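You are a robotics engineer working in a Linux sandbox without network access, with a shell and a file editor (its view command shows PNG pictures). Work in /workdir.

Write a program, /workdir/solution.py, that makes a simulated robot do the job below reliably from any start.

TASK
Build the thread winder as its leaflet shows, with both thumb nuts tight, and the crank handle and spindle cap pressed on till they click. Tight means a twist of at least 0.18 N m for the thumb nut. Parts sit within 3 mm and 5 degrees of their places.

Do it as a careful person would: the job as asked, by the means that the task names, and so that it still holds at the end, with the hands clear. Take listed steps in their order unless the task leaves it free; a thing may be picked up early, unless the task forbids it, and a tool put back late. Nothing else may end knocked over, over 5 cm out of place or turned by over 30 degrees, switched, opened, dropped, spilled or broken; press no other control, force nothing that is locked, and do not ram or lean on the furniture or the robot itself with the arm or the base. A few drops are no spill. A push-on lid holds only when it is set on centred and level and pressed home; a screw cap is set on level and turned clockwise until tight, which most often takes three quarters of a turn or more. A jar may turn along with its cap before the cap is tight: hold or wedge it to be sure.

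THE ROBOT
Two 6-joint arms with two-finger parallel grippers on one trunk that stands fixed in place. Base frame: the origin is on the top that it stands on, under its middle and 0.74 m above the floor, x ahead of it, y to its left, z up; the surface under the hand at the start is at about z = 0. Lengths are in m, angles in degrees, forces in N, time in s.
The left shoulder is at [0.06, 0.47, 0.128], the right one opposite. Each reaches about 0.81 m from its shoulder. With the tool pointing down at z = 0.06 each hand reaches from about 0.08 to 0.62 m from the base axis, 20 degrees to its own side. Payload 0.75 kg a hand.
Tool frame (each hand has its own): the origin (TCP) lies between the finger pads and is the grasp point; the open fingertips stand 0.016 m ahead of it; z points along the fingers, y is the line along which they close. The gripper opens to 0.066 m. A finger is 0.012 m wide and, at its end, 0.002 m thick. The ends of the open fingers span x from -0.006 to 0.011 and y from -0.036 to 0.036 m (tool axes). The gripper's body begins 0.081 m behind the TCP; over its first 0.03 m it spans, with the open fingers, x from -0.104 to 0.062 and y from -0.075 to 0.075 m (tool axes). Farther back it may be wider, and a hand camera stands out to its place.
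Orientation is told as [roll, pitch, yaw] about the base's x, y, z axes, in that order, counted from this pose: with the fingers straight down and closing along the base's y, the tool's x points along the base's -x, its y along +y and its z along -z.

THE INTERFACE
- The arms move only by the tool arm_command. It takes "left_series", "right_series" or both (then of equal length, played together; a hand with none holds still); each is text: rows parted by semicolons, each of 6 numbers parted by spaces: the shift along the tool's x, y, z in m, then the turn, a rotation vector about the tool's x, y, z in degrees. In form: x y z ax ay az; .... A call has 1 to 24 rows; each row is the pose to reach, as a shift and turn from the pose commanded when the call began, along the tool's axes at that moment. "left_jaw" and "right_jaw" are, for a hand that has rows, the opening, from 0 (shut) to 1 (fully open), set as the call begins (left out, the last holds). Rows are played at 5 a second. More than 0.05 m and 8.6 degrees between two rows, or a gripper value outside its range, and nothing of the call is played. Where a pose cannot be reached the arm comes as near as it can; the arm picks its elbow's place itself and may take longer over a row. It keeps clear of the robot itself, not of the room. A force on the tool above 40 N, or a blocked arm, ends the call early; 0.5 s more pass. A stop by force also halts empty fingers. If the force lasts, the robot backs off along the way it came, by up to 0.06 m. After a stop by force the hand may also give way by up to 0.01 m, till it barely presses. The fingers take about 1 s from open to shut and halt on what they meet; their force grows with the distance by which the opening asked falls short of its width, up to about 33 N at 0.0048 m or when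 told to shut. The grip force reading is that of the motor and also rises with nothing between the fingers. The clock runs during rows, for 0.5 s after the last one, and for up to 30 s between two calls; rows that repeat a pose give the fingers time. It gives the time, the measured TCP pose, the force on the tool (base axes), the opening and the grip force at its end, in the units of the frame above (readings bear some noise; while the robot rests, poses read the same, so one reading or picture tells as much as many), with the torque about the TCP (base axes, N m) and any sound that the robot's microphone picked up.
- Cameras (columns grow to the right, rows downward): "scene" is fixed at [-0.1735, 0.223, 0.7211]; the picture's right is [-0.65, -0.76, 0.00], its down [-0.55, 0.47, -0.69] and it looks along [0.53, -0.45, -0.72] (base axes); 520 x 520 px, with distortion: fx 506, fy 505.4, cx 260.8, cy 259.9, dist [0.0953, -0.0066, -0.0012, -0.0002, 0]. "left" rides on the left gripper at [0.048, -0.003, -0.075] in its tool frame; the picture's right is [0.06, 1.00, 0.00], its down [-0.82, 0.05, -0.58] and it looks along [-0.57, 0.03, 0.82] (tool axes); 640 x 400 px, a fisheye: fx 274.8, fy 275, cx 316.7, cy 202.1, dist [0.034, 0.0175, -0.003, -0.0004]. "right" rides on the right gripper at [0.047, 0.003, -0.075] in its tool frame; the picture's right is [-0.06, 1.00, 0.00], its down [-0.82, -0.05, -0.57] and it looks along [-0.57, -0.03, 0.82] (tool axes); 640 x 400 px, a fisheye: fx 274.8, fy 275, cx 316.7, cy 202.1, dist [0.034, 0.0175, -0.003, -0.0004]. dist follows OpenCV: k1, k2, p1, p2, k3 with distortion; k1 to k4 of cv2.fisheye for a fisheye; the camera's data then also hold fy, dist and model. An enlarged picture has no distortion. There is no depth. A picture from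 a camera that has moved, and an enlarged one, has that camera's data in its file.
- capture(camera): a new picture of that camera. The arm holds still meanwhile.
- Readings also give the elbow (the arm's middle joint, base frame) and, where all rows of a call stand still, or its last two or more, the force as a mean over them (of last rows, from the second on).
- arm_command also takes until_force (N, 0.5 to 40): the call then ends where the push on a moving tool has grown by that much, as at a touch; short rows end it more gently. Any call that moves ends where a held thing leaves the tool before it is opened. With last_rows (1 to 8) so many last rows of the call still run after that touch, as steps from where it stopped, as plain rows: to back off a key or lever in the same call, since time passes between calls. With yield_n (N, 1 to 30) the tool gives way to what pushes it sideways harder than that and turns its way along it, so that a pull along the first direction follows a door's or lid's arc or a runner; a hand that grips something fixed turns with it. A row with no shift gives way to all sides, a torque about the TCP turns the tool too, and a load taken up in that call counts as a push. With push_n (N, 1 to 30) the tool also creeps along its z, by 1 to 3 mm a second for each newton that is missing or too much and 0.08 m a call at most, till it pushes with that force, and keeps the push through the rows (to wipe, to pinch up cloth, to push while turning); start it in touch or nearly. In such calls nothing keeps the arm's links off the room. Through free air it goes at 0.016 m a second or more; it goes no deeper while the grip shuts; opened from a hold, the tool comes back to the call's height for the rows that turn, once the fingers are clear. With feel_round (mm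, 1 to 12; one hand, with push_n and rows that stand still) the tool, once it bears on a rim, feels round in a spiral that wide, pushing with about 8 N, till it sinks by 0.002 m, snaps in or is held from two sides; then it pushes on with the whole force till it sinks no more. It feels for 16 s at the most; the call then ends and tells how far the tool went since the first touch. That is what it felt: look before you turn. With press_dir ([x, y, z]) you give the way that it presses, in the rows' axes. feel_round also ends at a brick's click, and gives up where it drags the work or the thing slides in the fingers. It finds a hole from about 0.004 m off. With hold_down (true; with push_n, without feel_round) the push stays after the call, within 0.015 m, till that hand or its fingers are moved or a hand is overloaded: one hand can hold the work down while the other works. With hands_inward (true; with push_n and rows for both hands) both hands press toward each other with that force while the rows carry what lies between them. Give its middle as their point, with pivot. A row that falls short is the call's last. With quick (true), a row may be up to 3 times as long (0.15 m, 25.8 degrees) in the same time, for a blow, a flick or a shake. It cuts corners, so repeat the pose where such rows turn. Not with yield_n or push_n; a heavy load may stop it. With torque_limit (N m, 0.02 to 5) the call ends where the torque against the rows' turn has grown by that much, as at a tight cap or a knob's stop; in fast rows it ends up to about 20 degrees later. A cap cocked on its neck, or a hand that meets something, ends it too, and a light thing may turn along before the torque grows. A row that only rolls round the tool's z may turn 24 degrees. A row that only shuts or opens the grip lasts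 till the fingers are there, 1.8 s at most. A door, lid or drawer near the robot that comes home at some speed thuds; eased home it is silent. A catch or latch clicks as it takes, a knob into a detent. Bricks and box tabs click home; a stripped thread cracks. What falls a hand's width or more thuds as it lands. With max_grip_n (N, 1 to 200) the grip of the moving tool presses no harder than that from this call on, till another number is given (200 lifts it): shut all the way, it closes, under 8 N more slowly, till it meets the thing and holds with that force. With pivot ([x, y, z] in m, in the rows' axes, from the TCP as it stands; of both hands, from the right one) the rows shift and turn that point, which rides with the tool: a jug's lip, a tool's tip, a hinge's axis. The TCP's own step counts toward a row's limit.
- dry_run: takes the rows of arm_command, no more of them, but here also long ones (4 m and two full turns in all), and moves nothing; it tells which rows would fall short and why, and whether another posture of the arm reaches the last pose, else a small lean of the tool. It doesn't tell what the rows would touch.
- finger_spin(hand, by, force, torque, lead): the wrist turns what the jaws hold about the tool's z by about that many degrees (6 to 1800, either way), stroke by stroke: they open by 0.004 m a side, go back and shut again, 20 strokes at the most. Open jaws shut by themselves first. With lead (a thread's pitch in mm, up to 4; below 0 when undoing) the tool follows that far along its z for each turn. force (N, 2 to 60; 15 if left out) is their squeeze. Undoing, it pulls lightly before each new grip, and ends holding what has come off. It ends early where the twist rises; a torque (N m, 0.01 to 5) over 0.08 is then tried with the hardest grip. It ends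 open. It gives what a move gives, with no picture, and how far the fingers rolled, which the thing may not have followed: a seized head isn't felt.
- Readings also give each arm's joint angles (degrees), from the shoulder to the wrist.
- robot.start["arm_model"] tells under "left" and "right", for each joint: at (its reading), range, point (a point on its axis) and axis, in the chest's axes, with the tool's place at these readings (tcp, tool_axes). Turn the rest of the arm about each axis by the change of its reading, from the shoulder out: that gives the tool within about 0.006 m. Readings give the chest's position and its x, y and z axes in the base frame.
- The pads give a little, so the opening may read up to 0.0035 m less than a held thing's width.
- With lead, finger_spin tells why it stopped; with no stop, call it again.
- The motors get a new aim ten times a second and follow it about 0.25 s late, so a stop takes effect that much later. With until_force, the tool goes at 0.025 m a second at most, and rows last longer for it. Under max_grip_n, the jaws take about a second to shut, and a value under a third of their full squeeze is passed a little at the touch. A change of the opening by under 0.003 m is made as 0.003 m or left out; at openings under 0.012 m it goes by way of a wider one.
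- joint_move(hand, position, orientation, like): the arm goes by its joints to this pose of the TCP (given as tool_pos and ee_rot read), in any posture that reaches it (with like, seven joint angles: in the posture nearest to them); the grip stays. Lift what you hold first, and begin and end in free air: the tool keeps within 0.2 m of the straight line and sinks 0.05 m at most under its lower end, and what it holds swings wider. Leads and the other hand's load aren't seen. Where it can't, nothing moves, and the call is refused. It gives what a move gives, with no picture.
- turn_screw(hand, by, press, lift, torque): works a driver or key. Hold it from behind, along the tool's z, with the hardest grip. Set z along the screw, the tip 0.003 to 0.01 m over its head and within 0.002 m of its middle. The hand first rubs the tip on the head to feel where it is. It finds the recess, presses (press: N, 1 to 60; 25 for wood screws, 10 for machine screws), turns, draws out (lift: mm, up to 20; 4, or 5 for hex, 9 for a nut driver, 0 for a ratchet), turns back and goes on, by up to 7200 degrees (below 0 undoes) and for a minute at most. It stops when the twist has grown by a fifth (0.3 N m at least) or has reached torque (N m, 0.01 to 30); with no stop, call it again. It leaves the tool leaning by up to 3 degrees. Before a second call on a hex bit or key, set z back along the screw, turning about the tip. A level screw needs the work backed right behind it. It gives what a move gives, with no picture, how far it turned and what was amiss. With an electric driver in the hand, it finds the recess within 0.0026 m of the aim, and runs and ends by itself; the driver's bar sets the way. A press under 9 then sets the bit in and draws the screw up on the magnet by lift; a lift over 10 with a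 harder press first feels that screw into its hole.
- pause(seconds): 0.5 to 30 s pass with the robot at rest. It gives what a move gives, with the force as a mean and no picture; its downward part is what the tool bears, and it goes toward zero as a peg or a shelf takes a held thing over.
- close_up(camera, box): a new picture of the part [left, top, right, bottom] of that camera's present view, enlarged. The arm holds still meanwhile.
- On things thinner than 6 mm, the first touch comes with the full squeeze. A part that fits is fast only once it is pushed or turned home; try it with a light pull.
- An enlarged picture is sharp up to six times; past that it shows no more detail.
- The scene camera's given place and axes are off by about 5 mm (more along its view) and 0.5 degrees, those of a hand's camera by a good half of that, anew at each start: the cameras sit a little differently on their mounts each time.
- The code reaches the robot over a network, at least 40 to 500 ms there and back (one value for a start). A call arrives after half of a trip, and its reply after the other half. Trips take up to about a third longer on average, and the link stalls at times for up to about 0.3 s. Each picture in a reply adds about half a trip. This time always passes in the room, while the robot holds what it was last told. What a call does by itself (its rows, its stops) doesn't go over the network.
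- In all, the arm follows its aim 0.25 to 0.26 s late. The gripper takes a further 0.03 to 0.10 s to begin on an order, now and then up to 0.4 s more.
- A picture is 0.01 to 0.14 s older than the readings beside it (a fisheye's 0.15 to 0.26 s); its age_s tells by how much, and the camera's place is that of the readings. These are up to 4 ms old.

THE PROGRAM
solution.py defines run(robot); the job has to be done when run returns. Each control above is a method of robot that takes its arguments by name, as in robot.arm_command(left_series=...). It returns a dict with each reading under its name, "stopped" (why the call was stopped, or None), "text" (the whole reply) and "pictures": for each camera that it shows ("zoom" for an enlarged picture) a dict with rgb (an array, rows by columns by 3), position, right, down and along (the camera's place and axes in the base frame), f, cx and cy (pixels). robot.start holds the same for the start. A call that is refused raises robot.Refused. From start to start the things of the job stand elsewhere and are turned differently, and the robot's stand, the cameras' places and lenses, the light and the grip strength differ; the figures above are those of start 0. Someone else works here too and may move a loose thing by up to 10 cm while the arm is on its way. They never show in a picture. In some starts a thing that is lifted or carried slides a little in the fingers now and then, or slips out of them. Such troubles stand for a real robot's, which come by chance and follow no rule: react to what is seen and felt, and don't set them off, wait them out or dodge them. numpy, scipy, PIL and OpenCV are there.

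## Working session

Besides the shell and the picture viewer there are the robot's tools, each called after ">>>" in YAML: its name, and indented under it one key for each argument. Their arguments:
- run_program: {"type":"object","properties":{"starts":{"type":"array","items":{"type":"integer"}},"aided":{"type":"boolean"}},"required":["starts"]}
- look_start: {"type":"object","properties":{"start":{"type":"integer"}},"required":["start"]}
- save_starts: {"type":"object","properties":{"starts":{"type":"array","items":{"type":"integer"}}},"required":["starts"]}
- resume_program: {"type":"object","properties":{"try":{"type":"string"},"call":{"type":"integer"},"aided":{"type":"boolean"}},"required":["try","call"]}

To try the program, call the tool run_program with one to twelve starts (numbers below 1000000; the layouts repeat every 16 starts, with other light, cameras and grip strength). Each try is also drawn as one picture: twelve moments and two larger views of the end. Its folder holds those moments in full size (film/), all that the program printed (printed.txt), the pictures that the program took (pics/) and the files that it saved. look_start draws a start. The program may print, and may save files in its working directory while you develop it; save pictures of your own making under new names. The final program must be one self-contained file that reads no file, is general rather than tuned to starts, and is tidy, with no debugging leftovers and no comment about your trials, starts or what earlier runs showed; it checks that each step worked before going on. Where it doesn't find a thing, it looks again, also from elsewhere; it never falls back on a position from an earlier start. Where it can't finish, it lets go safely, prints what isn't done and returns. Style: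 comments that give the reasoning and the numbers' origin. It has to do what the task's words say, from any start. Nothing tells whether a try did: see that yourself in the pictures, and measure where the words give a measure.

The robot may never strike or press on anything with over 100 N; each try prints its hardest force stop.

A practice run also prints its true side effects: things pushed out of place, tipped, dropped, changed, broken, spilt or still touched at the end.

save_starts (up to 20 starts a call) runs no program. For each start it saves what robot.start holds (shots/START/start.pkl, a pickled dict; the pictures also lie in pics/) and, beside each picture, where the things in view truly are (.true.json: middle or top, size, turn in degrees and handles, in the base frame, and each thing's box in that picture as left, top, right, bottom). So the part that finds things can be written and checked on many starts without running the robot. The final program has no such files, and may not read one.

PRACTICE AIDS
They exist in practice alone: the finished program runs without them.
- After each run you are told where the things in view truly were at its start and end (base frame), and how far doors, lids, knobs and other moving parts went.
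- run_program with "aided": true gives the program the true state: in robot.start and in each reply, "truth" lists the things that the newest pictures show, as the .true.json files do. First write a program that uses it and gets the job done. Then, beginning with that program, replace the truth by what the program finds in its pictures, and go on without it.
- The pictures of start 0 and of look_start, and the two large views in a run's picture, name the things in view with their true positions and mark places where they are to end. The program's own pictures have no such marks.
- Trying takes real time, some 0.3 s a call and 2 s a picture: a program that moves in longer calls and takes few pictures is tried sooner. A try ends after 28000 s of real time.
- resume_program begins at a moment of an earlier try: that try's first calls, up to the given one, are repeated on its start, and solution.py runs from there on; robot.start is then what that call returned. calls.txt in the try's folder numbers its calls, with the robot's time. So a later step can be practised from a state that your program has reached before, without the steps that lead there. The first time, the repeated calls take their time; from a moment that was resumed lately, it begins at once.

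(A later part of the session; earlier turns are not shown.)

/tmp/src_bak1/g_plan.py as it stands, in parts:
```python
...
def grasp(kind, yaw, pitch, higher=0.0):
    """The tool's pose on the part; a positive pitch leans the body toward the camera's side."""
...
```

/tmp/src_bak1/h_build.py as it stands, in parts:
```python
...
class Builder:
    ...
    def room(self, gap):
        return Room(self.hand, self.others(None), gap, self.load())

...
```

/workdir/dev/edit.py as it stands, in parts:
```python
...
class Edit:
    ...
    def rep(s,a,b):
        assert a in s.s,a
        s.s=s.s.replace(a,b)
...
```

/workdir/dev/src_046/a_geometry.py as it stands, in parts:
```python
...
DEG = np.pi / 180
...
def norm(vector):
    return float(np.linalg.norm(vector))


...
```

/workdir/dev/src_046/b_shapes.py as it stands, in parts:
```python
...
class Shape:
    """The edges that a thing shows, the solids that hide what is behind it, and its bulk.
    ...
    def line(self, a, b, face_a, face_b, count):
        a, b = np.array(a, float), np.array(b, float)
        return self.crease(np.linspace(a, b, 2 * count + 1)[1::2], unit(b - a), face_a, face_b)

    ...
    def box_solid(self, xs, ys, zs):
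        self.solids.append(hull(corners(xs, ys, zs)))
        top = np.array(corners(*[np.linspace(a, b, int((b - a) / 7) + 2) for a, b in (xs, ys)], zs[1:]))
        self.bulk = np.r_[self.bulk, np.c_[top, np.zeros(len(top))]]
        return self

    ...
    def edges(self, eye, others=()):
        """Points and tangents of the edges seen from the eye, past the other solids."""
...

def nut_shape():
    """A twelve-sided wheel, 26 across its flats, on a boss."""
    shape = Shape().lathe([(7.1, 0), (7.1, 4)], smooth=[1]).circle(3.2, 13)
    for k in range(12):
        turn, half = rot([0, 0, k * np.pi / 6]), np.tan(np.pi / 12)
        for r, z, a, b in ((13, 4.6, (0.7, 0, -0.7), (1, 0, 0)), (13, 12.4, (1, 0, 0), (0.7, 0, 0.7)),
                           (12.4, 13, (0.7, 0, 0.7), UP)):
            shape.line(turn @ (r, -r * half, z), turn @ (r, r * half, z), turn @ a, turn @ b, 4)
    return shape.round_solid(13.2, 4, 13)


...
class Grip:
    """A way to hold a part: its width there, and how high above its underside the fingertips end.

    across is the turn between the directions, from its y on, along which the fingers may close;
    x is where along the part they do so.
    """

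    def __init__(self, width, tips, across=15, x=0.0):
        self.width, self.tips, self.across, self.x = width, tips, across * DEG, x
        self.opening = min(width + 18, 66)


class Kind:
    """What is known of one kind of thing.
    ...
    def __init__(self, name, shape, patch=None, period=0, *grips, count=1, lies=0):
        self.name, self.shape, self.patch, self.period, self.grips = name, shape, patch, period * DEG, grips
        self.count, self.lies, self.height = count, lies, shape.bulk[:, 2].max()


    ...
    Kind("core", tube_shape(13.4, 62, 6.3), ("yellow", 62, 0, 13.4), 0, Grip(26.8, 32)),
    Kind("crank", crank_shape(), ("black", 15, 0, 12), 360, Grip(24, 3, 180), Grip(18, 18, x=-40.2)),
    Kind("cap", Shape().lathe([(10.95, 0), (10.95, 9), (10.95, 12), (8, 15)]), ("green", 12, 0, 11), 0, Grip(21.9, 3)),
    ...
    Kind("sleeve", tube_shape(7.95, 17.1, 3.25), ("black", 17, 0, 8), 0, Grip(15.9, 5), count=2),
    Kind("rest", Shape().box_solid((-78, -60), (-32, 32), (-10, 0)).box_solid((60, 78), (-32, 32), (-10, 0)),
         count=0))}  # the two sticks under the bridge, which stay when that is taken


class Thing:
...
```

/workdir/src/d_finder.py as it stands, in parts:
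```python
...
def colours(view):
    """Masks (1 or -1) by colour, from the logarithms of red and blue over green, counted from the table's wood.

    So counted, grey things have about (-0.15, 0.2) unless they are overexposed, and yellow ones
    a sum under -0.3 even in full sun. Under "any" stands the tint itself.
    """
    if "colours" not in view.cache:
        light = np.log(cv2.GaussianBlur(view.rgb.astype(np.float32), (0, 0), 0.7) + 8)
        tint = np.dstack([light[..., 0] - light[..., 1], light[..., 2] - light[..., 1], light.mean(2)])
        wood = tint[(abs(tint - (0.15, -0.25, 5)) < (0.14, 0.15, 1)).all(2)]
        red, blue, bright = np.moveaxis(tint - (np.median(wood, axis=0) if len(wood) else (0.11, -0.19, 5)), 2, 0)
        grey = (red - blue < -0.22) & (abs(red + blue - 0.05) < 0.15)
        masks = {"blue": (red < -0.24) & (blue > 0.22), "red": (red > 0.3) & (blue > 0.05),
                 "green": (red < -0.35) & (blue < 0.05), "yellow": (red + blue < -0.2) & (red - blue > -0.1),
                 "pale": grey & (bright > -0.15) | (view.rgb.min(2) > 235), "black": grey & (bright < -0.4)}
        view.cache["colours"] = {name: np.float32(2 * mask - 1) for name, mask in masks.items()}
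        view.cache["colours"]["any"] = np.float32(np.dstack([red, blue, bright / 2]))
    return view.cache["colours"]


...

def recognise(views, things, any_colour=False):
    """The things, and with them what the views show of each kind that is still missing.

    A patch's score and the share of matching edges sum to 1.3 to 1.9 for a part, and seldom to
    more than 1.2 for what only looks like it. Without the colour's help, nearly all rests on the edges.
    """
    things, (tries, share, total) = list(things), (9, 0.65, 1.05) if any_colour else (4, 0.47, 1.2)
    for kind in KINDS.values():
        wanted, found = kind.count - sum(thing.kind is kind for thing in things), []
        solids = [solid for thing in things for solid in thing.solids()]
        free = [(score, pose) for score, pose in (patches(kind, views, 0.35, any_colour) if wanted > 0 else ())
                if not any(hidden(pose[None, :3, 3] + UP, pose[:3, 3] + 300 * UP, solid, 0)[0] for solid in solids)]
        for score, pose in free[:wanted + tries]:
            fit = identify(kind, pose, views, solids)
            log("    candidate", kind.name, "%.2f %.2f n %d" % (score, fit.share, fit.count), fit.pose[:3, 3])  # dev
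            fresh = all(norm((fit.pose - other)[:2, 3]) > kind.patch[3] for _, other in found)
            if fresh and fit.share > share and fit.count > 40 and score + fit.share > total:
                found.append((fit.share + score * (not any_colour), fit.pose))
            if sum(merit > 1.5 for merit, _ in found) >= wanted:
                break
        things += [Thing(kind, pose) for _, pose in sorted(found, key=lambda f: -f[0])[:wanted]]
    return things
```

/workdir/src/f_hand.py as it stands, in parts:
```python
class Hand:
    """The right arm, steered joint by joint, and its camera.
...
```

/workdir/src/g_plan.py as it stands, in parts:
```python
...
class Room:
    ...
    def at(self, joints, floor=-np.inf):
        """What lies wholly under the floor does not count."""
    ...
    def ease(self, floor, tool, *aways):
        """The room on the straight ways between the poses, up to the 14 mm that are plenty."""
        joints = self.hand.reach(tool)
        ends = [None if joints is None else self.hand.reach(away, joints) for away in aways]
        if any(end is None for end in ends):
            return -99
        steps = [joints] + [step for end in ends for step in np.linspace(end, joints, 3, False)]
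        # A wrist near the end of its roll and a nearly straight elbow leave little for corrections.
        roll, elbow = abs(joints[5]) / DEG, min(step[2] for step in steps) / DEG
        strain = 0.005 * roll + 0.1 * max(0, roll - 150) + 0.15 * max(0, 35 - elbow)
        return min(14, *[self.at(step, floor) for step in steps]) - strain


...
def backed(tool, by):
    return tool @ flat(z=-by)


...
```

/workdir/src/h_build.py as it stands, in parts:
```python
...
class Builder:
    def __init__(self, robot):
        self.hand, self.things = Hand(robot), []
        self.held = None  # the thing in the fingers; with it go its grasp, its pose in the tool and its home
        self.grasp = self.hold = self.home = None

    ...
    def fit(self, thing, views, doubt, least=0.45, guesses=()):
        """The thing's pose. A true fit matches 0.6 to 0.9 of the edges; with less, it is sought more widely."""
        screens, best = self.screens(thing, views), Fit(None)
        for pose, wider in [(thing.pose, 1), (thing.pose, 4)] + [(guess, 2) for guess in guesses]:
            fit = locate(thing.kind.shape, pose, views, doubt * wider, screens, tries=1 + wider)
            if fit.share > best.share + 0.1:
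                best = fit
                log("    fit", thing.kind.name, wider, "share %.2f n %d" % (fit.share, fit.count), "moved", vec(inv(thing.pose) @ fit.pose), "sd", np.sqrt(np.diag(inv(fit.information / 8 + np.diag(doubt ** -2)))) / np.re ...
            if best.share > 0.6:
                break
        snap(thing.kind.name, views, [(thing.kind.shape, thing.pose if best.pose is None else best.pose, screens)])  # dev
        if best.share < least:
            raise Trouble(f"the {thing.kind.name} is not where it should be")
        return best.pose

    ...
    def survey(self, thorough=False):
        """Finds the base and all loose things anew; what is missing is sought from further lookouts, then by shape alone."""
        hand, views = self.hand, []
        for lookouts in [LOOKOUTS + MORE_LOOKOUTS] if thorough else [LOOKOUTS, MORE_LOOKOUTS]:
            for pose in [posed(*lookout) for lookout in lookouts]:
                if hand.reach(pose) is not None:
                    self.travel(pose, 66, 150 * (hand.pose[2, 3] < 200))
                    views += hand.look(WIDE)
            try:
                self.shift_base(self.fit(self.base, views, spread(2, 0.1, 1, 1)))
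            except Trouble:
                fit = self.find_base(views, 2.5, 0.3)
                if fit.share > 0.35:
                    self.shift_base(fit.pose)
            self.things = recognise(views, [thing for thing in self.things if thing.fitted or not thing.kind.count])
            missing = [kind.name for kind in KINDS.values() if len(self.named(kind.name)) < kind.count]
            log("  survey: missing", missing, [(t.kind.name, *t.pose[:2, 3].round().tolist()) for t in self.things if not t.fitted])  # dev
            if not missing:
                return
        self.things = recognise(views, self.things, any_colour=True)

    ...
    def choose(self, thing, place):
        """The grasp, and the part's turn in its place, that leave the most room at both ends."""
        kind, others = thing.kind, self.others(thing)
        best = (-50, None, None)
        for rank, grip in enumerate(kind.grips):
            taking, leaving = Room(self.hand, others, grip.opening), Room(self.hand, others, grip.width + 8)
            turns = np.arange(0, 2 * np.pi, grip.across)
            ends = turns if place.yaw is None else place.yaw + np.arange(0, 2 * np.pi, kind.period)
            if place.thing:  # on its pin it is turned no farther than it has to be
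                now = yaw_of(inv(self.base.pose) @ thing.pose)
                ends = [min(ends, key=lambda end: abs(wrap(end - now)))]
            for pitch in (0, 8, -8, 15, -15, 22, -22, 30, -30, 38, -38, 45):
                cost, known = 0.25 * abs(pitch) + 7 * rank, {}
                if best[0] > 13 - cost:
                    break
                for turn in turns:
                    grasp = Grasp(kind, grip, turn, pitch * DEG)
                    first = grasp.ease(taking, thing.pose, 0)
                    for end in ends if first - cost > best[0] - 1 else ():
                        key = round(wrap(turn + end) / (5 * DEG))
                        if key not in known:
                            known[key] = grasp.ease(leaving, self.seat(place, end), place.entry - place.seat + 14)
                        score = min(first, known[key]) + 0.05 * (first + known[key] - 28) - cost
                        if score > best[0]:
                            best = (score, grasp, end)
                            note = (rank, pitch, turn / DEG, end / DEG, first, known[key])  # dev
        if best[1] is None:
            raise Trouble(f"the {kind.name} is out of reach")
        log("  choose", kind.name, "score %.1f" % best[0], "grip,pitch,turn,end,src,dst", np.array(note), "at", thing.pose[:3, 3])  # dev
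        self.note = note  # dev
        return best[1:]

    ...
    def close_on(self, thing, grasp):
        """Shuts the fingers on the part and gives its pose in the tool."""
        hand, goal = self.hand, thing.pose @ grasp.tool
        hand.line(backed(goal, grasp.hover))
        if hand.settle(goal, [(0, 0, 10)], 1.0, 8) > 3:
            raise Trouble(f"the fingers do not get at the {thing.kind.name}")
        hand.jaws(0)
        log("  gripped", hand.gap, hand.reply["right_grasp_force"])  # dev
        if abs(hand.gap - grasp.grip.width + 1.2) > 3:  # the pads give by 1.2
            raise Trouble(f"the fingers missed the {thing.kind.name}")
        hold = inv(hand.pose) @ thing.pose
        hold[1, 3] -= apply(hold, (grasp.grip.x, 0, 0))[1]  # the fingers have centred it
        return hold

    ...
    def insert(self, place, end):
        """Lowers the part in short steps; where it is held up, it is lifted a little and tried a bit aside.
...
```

View /tmp/a.png

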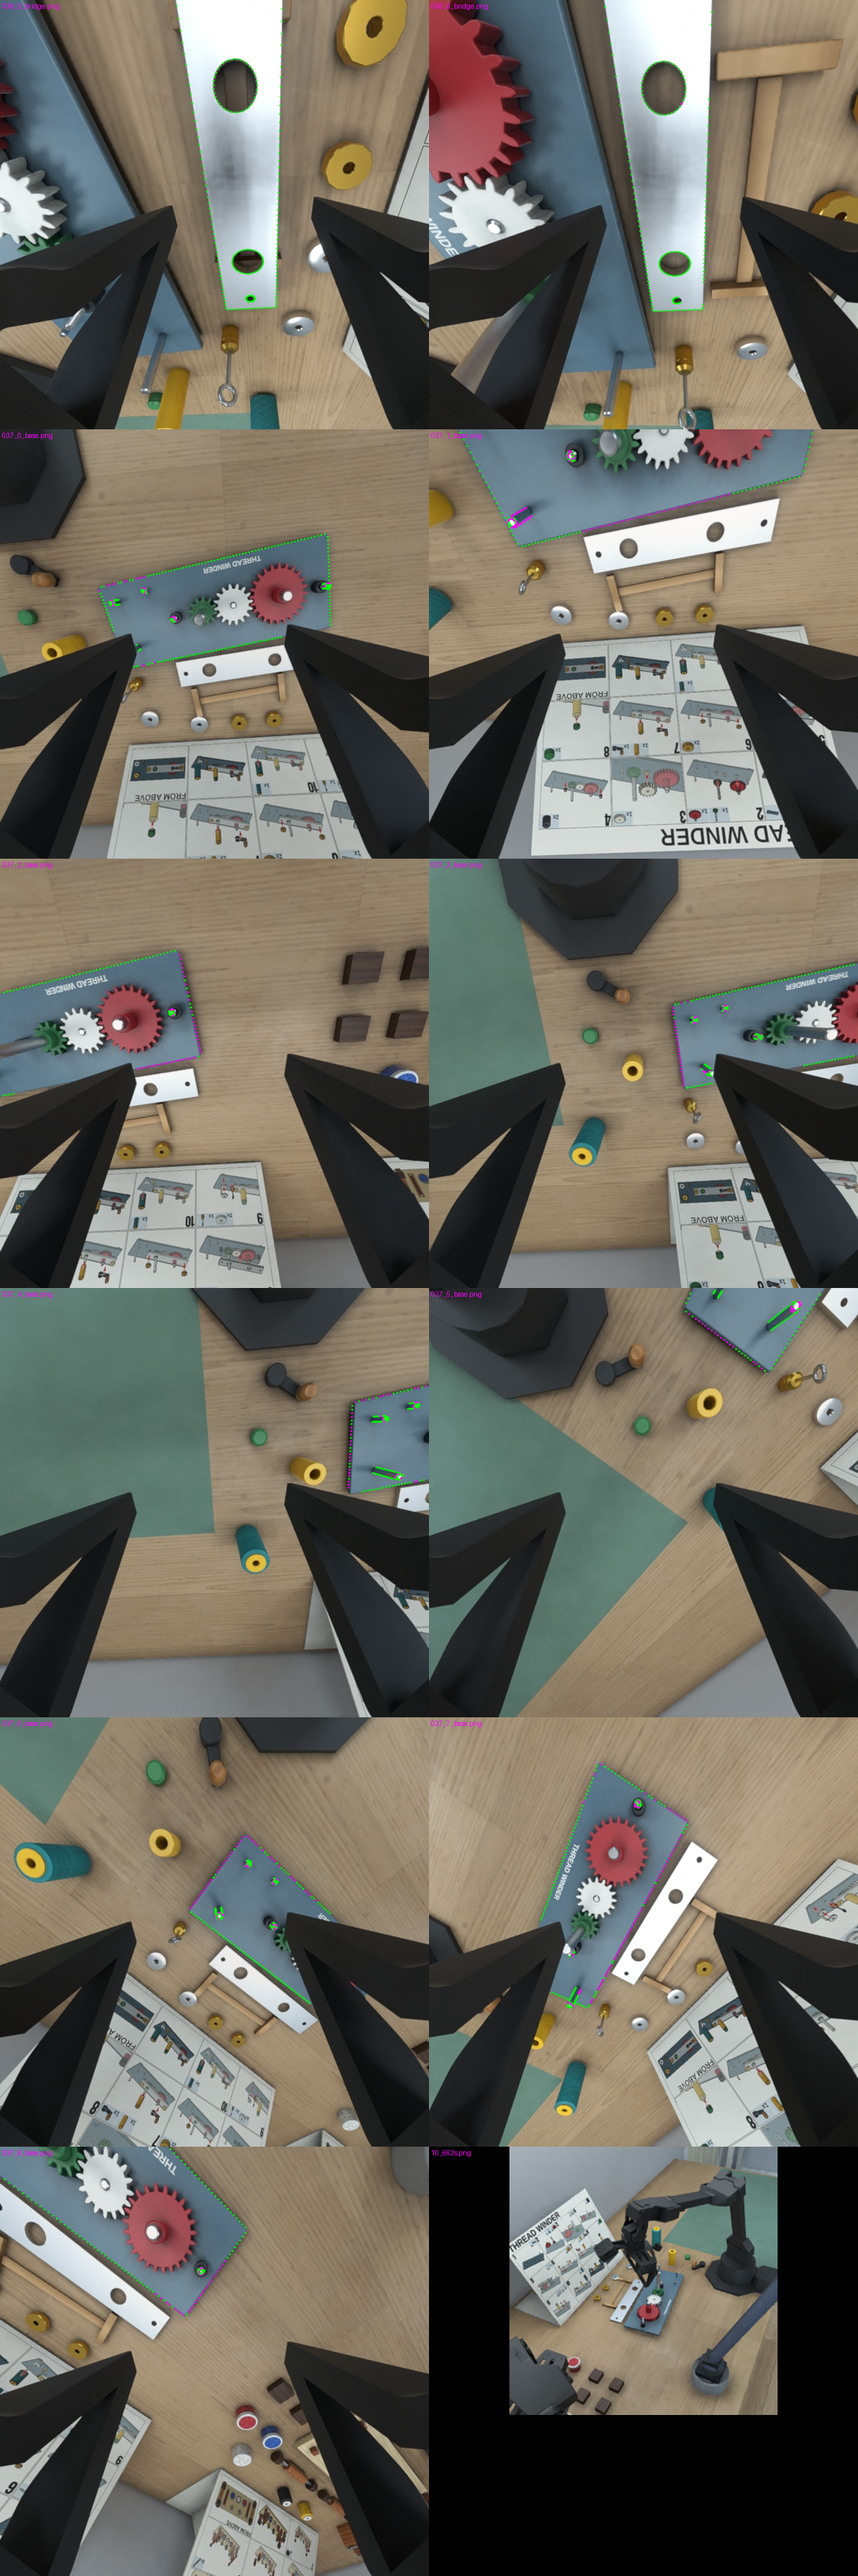

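```bash
cd /workdir; for f in $(grep -l "slipped out" runs/0[34]*/log.txt); do echo "== $f"; grep -B7 "TROUBLE.*slipped out" $f | grep -v "^--" | cut -c1-170 | grep -v "route\|vantage"; done | head -120; ls -d runs/0[34]* | wc -l; cat dev/r1.py | head -80
```

```text
== runs/042_start69/log.txt
    snap 40 thumb nut
      play 3 t 480.7 F [0.7, -0.4, 0.4] gap 43.7 off [ 0.07 -0.01 -0.09  0.01  0.25 -0.13] 
      play 6 t 482.7 F [-0.2, -0.6, -0.9] gap 43.7 off [ 0.04  0.37 -0.16  0.04  0.    0.18] 
    settle [0.87] sag [ 0.12  0.9   0.67 -0.1  -0.14  0.15] slack [0.31 0.73 0.42 0.12 0.16 0.18]
      play 1 t 484.1 F [0.6, 0.5, 0.2] gap 25.2 off [ 0.02  0.25 -0.12  0.04  0.02  0.16] 
  gripped 25.2 19.9
      play 4 t 485.9 F [-1.6, -0.1, -0.4] gap 0.0 off [ 0.01  0.2   0.03  0.1  -0.09 -0.08] stopped in row 4 (right hand): the held thing left the tool; the commanded pos
  TROUBLE thumb nut the thumb nut slipped out of the fingers call 275
== runs/045_start91/log.txt
      play 3 t 441.4 F [3.0, 2.6, -2.3] gap 41.5 off [-0.04  0.13 -0.08  0.11 -0.25  0.12] 
    down 19.7 [-1.21  0.53 19.37  0.01  0.22 -0.22]
      play 3 t 442.6 F [-0.2, -0.5, -3.5] gap 41.5 off [-0.03 -0.   -0.03 -0.02  0.11 -0.03] 
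  SLIDE bridge -5.0 true [0.227, -0.21, 0.048] [0.043, 0.052] in insert call 275 gap 41.5
    down 15.2 [ 0.27  0.1  15.36 -0.02 -0.07  0.01]
      play 3 t 443.5 F [-0.4, 0.1, 0.9] gap 17.5 off [ 0.3  -0.05 -0.11 -0.09  0.18 -0.  ] stopped in row 3 (right hand): the held thing left the tool; the commanded pose
  SLIDE bridge -7.1 true [0.227, -0.209, 0.037] [0.033, 0.041] in insert call 276 gap 17.5
  TROUBLE bridge the bridge slipped out of the fingers call 276
== runs/045_start93/log.txt
      play 6 t 465.5 F [4.3, 2.4, -0.8] gap 44.4 off [ 0.04 -0.03 -0.09 -0.16 -0.19  0.11] 
      play 3 t 466.9 F [4.2, 1.6, -1.5] gap 44.4 off [ 0.06  0.03 -0.04 -0.06 -0.12  0.16] 
    settle [1.39 0.65] sag [-0.    0.91  0.49  0.01 -0.09  0.03]
      play 1 t 468.2 F [0.1, 0.1, 0.6] gap 25.2 off [ 0.04 -0.   -0.11 -0.18  0.29  0.08] 
  gripped 25.2 33.2
      play 4 t 470.2 F [0.2, -1.0, -0.2] gap 0.0 off [-0.02 -0.1   0.31 -0.09  0.02 -0.07] stopped in row 4 (right hand): the held thing left the tool; the commanded pose
  SLIDE thumb nut -19.3 true [0.407, -0.327, 0.007] [0.0, 0.013] in pick call 299 gap 0.0
  TROUBLE thumb nut the thumb nut slipped out of the fingers call 299
== runs/046_start104/log.txt
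      play 9 t 1573.5 F [-1.1, 0.2, -0.2] gap 35.8 off [-0.14 -0.58  0.19  0.06  0.21 -0.03] 
      play 3 t 1574.8 F [-0.7, 0.5, 0.4] gap 35.8 off [-0.11 -0.12  0.1  -0.1  -0.15 -0.  ] 
    settle [1.28 0.86] sag [-0.12  0.52  0.66  0.01  0.04 -0.14]
      play 1 t 1576.1 F [-0.2, -2.2, -0.5] gap 17.0 off [-0.02 -0.09  0.04 -0.3  -0.07  0.23] 
  gripped 17.0 29.7
      play 4 t 1577.5 F [-0.9, -2.0, -0.9] gap 8.8 off [ 0.05 -0.03  0.06  0.01 -0.1   0.14] 
  SLIDE thread guide -19.9 true [0.349, -0.417, 0.036] [0.0, 0.073] in pick call 908 gap 8.8
  TROUBLE thread guide the thread guide slipped out of the fingers call 908
== runs/046_start105/log.txt
      play 1 t 322.8 F [-0.8, -0.1, 0.4] gap 41.4 off [ 0.14  0.02 -0.14 -0.01  0.06  0.23] 
  gripped 41.4 26.8
      play 4 t 324.2 F [0.6, 0.1, -3.4] gap 41.4 off [-0.04  0.46  0.21 -0.05 -0.17  0.02] 
      play 11 t 326.7 F [-4.4, -3.1, -1.1] gap 0.0 off [ -9.03  12.26  -6.61  -0.56  -5.1  -15.56] stopped in row 4 (right hand): the held thing left the tool; the comman
  SLIDE bridge -71.0 true [0.37, -0.184, 0.014] [0.01, 0.018] in travel call 228 gap 0.0
  TROUBLE bridge the bridge slipped out of the fingers call 228
      play 3 t 452.0 F [-5.0, -3.7, -1.6] gap 44.5 off [ 0.04  0.22  0.03 -0.1   0.27  0.13] 
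      play 6 t 453.8 F [5.1, 5.2, 0.4] gap 44.5 off [ 0.03  0.11 -0.1  -0.03 -0.12  0.14] 
    settle [0.81] sag [ 0.01  1.1   0.52 -0.03 -0.04  0.04]
      play 1 t 455.0 F [7.4, 5.2, 0.4] gap 25.1 off [ 0.02  0.05  0.08 -0.01 -0.35  0.12] 
  gripped 25.1 26.8
      play 4 t 456.5 F [1.2, -0.2, -1.1] gap 0.0 off [ 0.01  0.07  0.47  0.03 -0.32  0.03] stopped in row 4 (right hand): the held thing left the tool; the commanded pose
  SLIDE thumb nut -17.0 true [0.438, -0.139, 0.007] [0.0, 0.013] in pick call 304 gap 0.0
  TROUBLE thumb nut the thumb nut slipped out of the fingers call 304
== runs/046_start108/log.txt
      play 1 t 1515.2 F [0.1, 0.2, -0.8] gap 17.3 off [ 0.03 -0.06 -0.04  0.19 -0.02 -0.15] 
  gripped 17.3 21.8
      play 4 t 1516.7 F [-4.7, -0.4, -1.9] gap 17.3 off [-0.02  0.02  0.18  0.02  0.02 -0.07] 
      play 18 t 1520.4 F [0.2, -0.3, 0.2] gap 0.0 off [  -5.73   19.89  -18.19   -7.3     3.38 -102.32] stopped in row 5 (right hand): the held thing left the tool; the c
  SLIDE thread guide -90.8 true [0.409, -0.42, 0.036] [0.0, 0.072] in travel call 867 gap 0.0
  TROUBLE thread guide the thread guide slipped out of the fingers call 867
== runs/046_start99/log.txt
      play 4 t 727.6 F [-1.0, -0.2, -0.8] gap 44.0 off [ 0.08  0.04 -0.23  0.19  0.09  0.02] 
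      play 6 t 729.6 F [-0.2, 0.2, 0.5] gap 44.0 off [ 0.06 -0.19  0.04 -0.23  0.02 -0.21] 
    settle [0.54] sag [0.   0.94 0.56 0.06 0.   0.01]
      play 1 t 731.0 F [1.6, 1.3, 1.0] gap 25.1 off [ 0.06 -0.13  0.03 -0.21 -0.22 -0.12] 
  gripped 25.1 30.3
      play 4 t 732.5 F [0.9, 0.8, -2.1] gap 0.0 off [ 0.02  0.41  0.1  -0.02  0.02  0.1 ] stopped in row 4 (right hand): the held thing left the tool; the commanded pose 
  SLIDE thumb nut -15.9 true [0.471, -0.198, 0.007] [0.0, 0.013] in pick call 438 gap 0.0
  TROUBLE thumb nut the thumb nut slipped out of the fingers call 438
      play 3 t 1444.4 F [-3.0, -5.2, 12.3] gap 28.6 off [ 0.21 -0.59 -0.32 -0.36  0.71  0.55] 
    down 12.9 [ 0.99  1.47 16.54  0.11 -0.46 -0.23]
      play 3 t 1445.6 F [0.4, -4.9, 1.2] gap 26.2 off [ 0.08 -0.2  -0.14 -0.56  0.1   0.53] 
  SLIDE tension disc 4.6 true [0.233, -0.357, 0.043] [0.033, 0.053] in insert call 843 gap 26.200000000000003
    down 8.4 [ 1.75  1.48  9.99  0.09 -0.53 -0.09]
      play 3 t 1446.9 F [0.8, -1.3, -3.6] gap 12.7 off [-0.06  0.03 -0.18 -0.28 -0.25 -0.09] 
  SLIDE tension disc 12.3 true [0.234, -0.351, 0.05] [0.031, 0.069] in insert call 844 gap 12.7
  TROUBLE tension disc the tension disc slipped out of the fingers call 844
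== runs/047_start118/log.txt
      play 1 t 559.2 F [0.4, 1.3, 0.2] gap 41.4 off [-0.06 -0.05  0.05  0.01 -0.04 -0.12] 
  gripped 41.4 27.8
      play 4 t 560.6 F [3.2, 2.5, -3.5] gap 41.4 off [ 0.03  0.45  0.08  0.01 -0.25  0.1 ] 
      play 12 t 562.6 F [0.0, -1.0, 0.3] gap 0.0 off [-15.57  16.75  -6.55  -0.37  -9.1    1.26] stopped in row 1 (right hand): the held thing left the tool; the commande
  SLIDE bridge -39.6 true [0.372, -0.183, 0.014] [0.01, 0.018] in travel call 350 gap 0.0
  TROUBLE bridge the bridge slipped out of the fingers call 350
      play 9 t 1649.0 F [-1.2, -1.2, -1.3] gap 35.8 off [-0.14 -0.38  0.09 -0.33 -0.06  0.43] 
      play 3 t 1650.2 F [-2.8, -0.5, -1.5] gap 35.8 off [-0.02 -0.19 -0.13 -0.13  0.22  0.11] 
    settle [1.66 0.89] sag [-0.04  0.74  0.53 -0.06  0.05  0.04]
      play 1 t 1651.3 F [-0.4, -1.5, 0.6] gap 17.0 off [-0.04 -0.19 -0.04 -0.11  0.13  0.06] 
  gripped 17.0 28.6
      play 4 t 1652.7 F [-1.3, -0.8, -2.2] gap 9.4 off [-0.03 -0.17 -0.09  0.31  0.03 -0.35] 
  SLIDE thread guide -21.1 true [0.339, -0.446, 0.036] [0.0, 0.072] in pick call 979 gap 9.4
  TROUBLE thread guide the thread guide slipped out of the fingers call 979
== runs/047_start119/log.txt
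      play 1 t 1164.2 F [1.7, -1.3, -0.1] gap 22.9 off [ 0.09 -0.09 -0.06 -0.11 -0.13  0.4 ] 
  gripped 22.9 32.9
      play 4 t 1165.6 F [1.0, -0.8, -2.3] gap 22.9 off [-0.   -0.28 -0.11  0.05  0.01  0.02] 
      play 20 t 1168.6 F [0.9, -1.6, 0.4] gap 0.0 off [-64.39 -30.46  20.91   0.38   8.97 -63.58] stopped in row 4 (right hand): the held thing left the tool; the command
  SLIDE crank -114.2 true [0.227, -0.462, 0.019] [0.0, 0.038] in travel call 689 gap 0.0
  TROUBLE crank the crank slipped out of the fingers call 689
      play 3 t 1443.0 F [3.7, -1.0, -1.2] gap 35.6 off [ 0.   -0.2   0.02  0.   -0.11  0.  ] 
      play 9 t 1445.5 F [-0.6, 0.1, -0.8] gap 35.6 off [-0.2  -0.32  0.05  0.04  0.1  -0.13] 
    settle [0.97] sag [-0.06  0.77  0.57 -0.01 -0.03  0.02]
      play 1 t 1446.7 F [1.0, 0.2, -0.2] gap 16.9 off [-0.12 -0.22  0.01  0.02  0.09 -0.06] 
  gripped 16.9 32.8
      play 4 t 1448.1 F [2.6, -0.4, 0.0] gap 9.2 off [-0.01 -0.62  0.12 -0.22 -0.28  0.2 ] 
  SLIDE thread guide -21.6 true [0.341, -0.452, 0.037] [0.001, 0.073] in pick call 873 gap 9.2
  TROUBLE thread guide the thread guide slipped out of the fingers call 873
== runs/047_start120/log.txt
      play 3 t 364.3 F [0.8, 0.8, -1.1] gap 59.8 off [-0.15  0.05 -0.1   0.21  0.08 -0.05] 
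      play 6 t 366.3 F [-2.1, -3.3, -0.5] gap 59.8 off [-0.13 -0.05  0.05  0.11  0.03 -0.11] 
    settle [0.74] sag [-0.04  0.91  0.56  0.06  0.07 -0.03]
      play 1 t 368.0 F [0.4, -0.9, 0.2] gap 41.5 off [-0.13 -0.   -0.02  0.12 -0.1  -0.11] 
  gripped 41.5 31.9
      play 4 t 369.6 F [2.0, 1.5, -1.4] gap 14.6 off [ 0.02  0.21  0.24 -0.04 -0.39 -0.03] stopped in row 4 (right hand): the held thing left the tool; the commanded pose
  SLIDE bridge -17.2 true [0.394, -0.194, 0.014] [0.01, 0.018] in pick call 253 gap 14.6
  TROUBLE bridge the bridge slipped out of the fingers call 253
== runs/047_start99/log.txt
      play 1 t 380.5 F [0.2, 0.5, 0.7] gap 41.3 off [ 0.03 -0.15 -0.    0.07  0.03 -0.24] 
  gripped 41.300000000000004 29.9
      play 4 t 382.0 F [-2.8, -3.1, -3.8] gap 41.3 off [ 0.03  0.45  0.17 -0.11  0.23  0.04] 
      play 12 t 385.0 F [2.0, 1.2, 0.9] gap 0.0 off [-4.85  9.21 -5.21  0.04 -3.87 -2.03] stopped in row 7 (right hand): the held thing left the tool; the commanded pose 
  SLIDE bridge -120.4 true [0.35, -0.161, 0.004] [0.0, 0.008] in travel call 270 gap 0.0
114
def run(robot): dev_run(robot)
```

```bash
cd /workdir; cp -r src dev/src_048; cat > /tmp/p.py <<'E'
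import sys
sys.path.insert(0,'dev')
from edit import Edit
with Edit('d_finder.py') as e:
    e.rep('''    So counted, grey things have about (-0.15, 0.2) unless they are overexposed, and yellow ones
    a sum under -0.3 even in full sun. Under "any" stands the tint itself.
''','''    So counted, grey things have about (-0.15, 0.2) and yellow ones a sum under -0.3. In full sun, white
    clips in all three channels and yellow in two; the wood in one at most. Under "any" stands the tint.
''')
    e.rep('''        masks = {"blue"''','''        yellow = (red + blue < -0.2) & (red - blue > -0.1) | (view.rgb[..., :2].min(2) > 246)
        masks = {"blue"''')
    e.rep('''"yellow": (red + blue < -0.2) & (red - blue > -0.1),''','''"yellow": yellow,''')
    e.rep('''def recognise(views, things, any_colour=False):''','''def recognise(views, things, misses, any_colour=False):''')
    e.rep('''Without the colour's help, nearly all rests on the edges.
''','''Without the colour's help, nearly all rests on the edges.
    The misses are places where a closer look did not find what was expected; others go before them.
''')
    e.rep('''                found.append((fit.share + score * (not any_colour), fit.pose))
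''','''                missed = sum(miss.kind is kind and norm((fit.pose - miss.pose)[:2, 3]) < 10 for miss in misses)
                found.append((fit.share + score * (not any_colour) - 0.5 * missed, fit.pose))
''')
with Edit('b_shapes.py') as e:
    e.rep('''    x is where along the part they do so.
    """

    def __init__(self, width, tips, across=15, x=0.0):
        self.width, self.tips, self.across, self.x = width, tips, across * DEG, x
        self.opening = min(width + 18, 66)
''','''    x is where along the part they do so. A second-best way has a cost, in mm of room.
    """

    def __init__(self, width, tips, across=15, x=0.0, cost=0, play=18):
        self.width, self.tips, self.across, self.x, self.cost = width, tips, across, x, cost
        self.opening = min(width + play, 66)

    def narrow(self):
        """For a part that is hemmed in: the fingers open less and, being wedges, go less deep."""
        return Grip(self.width, self.tips + 3, self.across, self.x, self.cost + 7, 5)
''')
    e.rep('''        self.name, self.shape, self.patch, self.period, self.grips = name, shape, patch, period * DEG, grips
''','''        self.name, self.shape, self.patch, self.period = name, shape, patch, period * DEG
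        self.grips = [*grips, *[grip.narrow() for grip in grips]]
''')
    e.rep('Grip(18, 18, x=-40.2)','Grip(18, 18, x=-40.2, cost=7)')
    e.rep('''    Kind("rest", Shape().box_solid((-78, -60), (-32, 32), (-10, 0)).box_solid((60, 78), (-32, 32), (-10, 0)),
         count=0))}  # the two sticks under the bridge, which stay when that is taken
''','''    Kind("rest", rest_shape(), count=0))}
''')
    e.rep('''def nut_shape():''','''def rest_shape():
    """The H of sticks under the loose bridge, in the bridge's frame; it stays when that is taken."""
    shape = Shape().box_solid((-60, 60), (-6, 6), (-10, -2))
    return shape.box_solid((-78, -60), (-32, 32), (-10, 0)).box_solid((60, 78), (-32, 32), (-10, 0))


def nut_shape():''')
with Edit('g_plan.py') as e:
    e.rep('''        """The room on the straight ways between the poses, up to the 14 mm that are plenty."""''',
          '''        """The room on the straight ways between the poses: 14 mm are plenty, and under 2 mm is a risk."""''')
    e.rep('''        return min(14, *[self.at(step, floor) for step in steps]) - strain
''','''        room = min(14, *[self.at(step, floor) for step in steps])
        return room - 3 * max(0, 2 - room) - strain
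''')
with Edit('h_build.py') as e:
    e.rep('''        self.hand, self.things = Hand(robot), []
''','''        self.hand, self.things, self.misses = Hand(robot), [], []
''')
    e.rep('''            self.things = recognise(views, [thing for thing in self.things if thing.fitted or not thing.kind.count])
''','''            known = [thing for thing in self.things if thing.fitted or not thing.kind.count]
            self.things = recognise(views, known, self.misses)
''')
    e.rep('recognise(views, self.things, any_colour=True)','recognise(views, self.things, self.misses, any_colour=True)')
    e.rep('''        if best.share < least:
            raise''','''        if best.share < least:
            self.misses.append(Thing(thing.kind, thing.pose))
            raise''')
    e.rep('for rank, grip in enumerate(kind.grips):','for grip in kind.grips:')
    e.rep('np.arange(0, 2 * np.pi, grip.across)','np.arange(0, 360, grip.across) * DEG')
    e.rep('0.25 * abs(pitch) + 7 * rank','0.25 * abs(pitch) + grip.cost')
    e.rep('note = (rank, pitch,','note = (kind.grips.index(grip), pitch,')
    e.rep('best = (-50, None, None)','best = (-70, None, None)')
    e.rep('''1.0, 8) > 3:
''','''1.0, 8) > 3:
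            hand.line(backed(goal, grasp.hover), learn=False)
''')
E
python3 /tmp/p.py; grep -n "recognise(\|\.across" dev/*.py src/*.py | cut -c1-140; cat build.py; cat dev/harness.py 2>/dev/null | head -120; ls dev
```

```text
src/b_shapes.py:227:        self.width, self.tips, self.across, self.x, self.cost = width, tips, across, x, cost
src/b_shapes.py:232:        return Grip(self.width, self.tips + 3, self.across, self.x, self.cost + 7, 5)
src/d_finder.py:97:def recognise(views, things, misses, any_colour=False):
src/h_build.py:167:            self.things = recognise(views, known, self.misses)
src/h_build.py:172:        self.things = recognise(views, self.things, self.misses, any_colour=True)
src/h_build.py:209:            turns = np.arange(0, 360, grip.across) * DEG
"""python3 build.py [dev FILE]: joins src/ into solution.py; without 'dev' the lines marked '# dev' are left out."""
import glob,sys
dev=len(sys.argv)>1
text=''.join(open(f).read() for f in sorted(glob.glob('/workdir/src/[a-z]_*.py')))
if dev: text=open('/workdir/dev/devtools.py').read()+text+open('/workdir/dev/common.py').read()+(open(sys.argv[2]).read() if len(sys.argv)>2 else '')
else: text=''.join(l for l in text.splitlines(True) if not l.rstrip().endswith('# dev')).rstrip()+'\n'
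open('/workdir/solution.py','w').write(text);compile(text,'solution.py','exec')
__pycache__
allsurveys.py
calib.pkl
common.py
devtools.py
e1.py
edit.py
fitarm.py
geo.py
guides.pkl
kin.py
layouts48.pkl
layouts56.pkl
lib0.py
load.py
models0.py
models1.py
par1.pkl
par2.pkl
probe.pkl
probe2.pkl
probe3.pkl
r1.py
r2.py
scenes.py
selfc.py
src_046
src_048
stats.py
survey.pkl
surveys.py
util.py
```

```bash
cd /workdir; cat dev/common.py; grep -h "choose" runs/04[5-8]*/log.txt | python3 -c "
import sys,re,collections,numpy as np
D=collections.defaultdict(list)
for l in sys.stdin:
    m=re.match(r'\s*choose (.*) score (\S+) .*dst \[(.*?)\]',l)
    D[m[1]].append([float(m[2])]+[float(v) for v in m[3].split()])
for k,v in D.items():
    v=np.array(v);print(k,len(v),'src',np.sort(v[:,5])[:5],'dst',np.sort(v[:,6])[:5],'rank',v[:,1].sum())
"
```

```text
def save(b,robot,places,k):
    st=dict(things=[(t.kind.name,t.pose,t.fitted) for t in b.things],hand={k:v for k,v in b.hand.__dict__.items() if k in('sag','aim','aim_known','clicks')},cal={k:v for k,v in b.hand.calibration.__dict__.items() if k!='kinematics'},start=b.start0,n=robot.n,k=k,
        places=[(b.things.index(p.thing),p.end) if p.thing in b.things else None for p in places])
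    st['start']=dict(st['start'],pictures={'right':dict(st['start']['pictures']['right'],rgb=np.zeros((400,640,1),np.uint8))})
    pickle.dump(st,open('state%s.pkl'%k,'wb'))
    log('=== step',k,places[k].kind.name if k<15 else 'end','call',robot.n,'t',b.hand.reply['time_s'],'cpu %.0f'%time.process_time())
def fresh(robot):
    robot=Counter(robot);b=Builder(robot);b.start0=robot.start
    robot.joint_move(hand='left',position=[0.2,0.4,0.28],orientation=[0,0,0])
    b.calibrate();b.survey()
    return robot,b,leaflet_steps(),0
def resumed(robot,path):
    st=pickle.load(open(path,'rb'));now=robot.start;robot=Counter(robot,st['n']);robot.start=st['start'];b=Builder(robot);b.start0=st['start']
    b.hand.take(now);b.hand.__dict__.update(st['hand']);b.hand.calibration.__dict__.update(st['cal'])
    b.things=[Thing(KINDS[n],T,f) for n,T,f in st['things']];places=leaflet_steps()
    for p,x in zip(places,st['places']):
        if x: p.thing,p.end,p.sits=b.things[x[0]],x[1],True
    return robot,b,places,st['k']
def judge(truth,places):
    if not truth: return 'no truth'
    T=true_things(truth);B=[p for k,p in T if k=='base'][0];out=[]
    for p in places:
        xy=p.xy if p.host=='base' else PINS[p.host][:2]
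        z=p.seat+(0 if p.host=='base' else 17.8);c=[inv(B@flat(*xy,z))@q for k,q in T if k==p.kind.name]
        if not c: out.append(p.kind.name+' unseen');continue
        e=min(c,key=lambda e:norm(e[:3,3]));yaw=0 if p.yaw is None or 'gear' in p.kind.name else wrap(yaw_of(e)-p.yaw,p.kind.period)/DEG
        if norm(e[:3,3])>2.6 or abs(e[2,3])>1.5 or abs(yaw)>2.5: out.append('%s %s yaw %.0f'%(p.kind.name,e[:3,3].round(1),yaw))
    return '; '.join(out) or 'all in place'
def dev_run(robot,resume=None,steps=range(15)):
    import traceback
    robot,b,places,k0=resumed(robot,resume) if resume else fresh(robot)
    robot.builder=b
    try:
        for k in [k for k in steps if k>=k0]:
            save(b,robot,places,k);robot.busy=places[k].kind.name
            b.mount(places[k])
        save(b,robot,places,15)
    except Exception: log(traceback.format_exc());print('failed',traceback.format_exc()[-150:])
    try:
        b.travel(posed(*LOOKOUTS[0]),66,150);b.hand.look(None)
        res=judge(robot.truth,[places[k] for k in steps]);log('JUDGE',res);print(res)
    except Exception: log(traceback.format_exc())
red gear 49 src [12.73 13.06 13.64 13.64 13.65] dst [13.96 13.96 13.96 13.97 13.97] rank 0.0
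green gear 49 src [11.23 11.81 12.42 12.45 12.48] dst [13.63 13.65 13.78 13.78 13.78] rank 0.0
white gear 55 src [ 9.12  9.26 11.24 12.92 13.33] dst [10.11 10.64 11.1  11.16 11.24] rank 0.0
sleeve 96 src [2.54 2.61 3.08 5.91 7.08] dst [5.52 5.67 5.7  5.72 5.86] rank 0.0
bridge 55 src [-3.41 -3.01 -2.97 -2.77 12.29] dst [ 9.43 10.69 10.69 10.86 11.28] rank 0.0
thumb nut 116 src [ 8.24  8.73  9.13  9.86 10.06] dst [ 1.93  1.93 11.64 11.64 11.64] rank 0.0
core 49 src [ 9.3   9.54  9.61  9.97 13.27] dst [10.24 10.25 10.26 10.29 10.29] rank 0.0
crank 47 src [8.09 9.16 9.66 9.71 9.72] dst [7.83 7.84 7.89 7.92 8.45] rank 33.0
cap 43 src [5.06 5.84 7.23 7.41 7.48] dst [8.06 8.06 8.06 8.07 8.07] rank 0.0
tension disc 87 src [6.79 7.08 7.48 7.48 8.61] dst [3.49 3.53 3.61 3.61 3.61] rank 0.0
thread guide 51 src [6.81 7.18 7.26 7.46 7.72] dst [6.73 6.84 6.86 7.   7.16] rank 0.0
spool 42 src [13.73 13.74 13.74 13.79 13.8 ] dst [13.96 13.97 13.97 13.97 13.97] rank 0.0
```

```bash
cd /workdir; python3 build.py dev dev/r1.py
```

```text
(no output)
```

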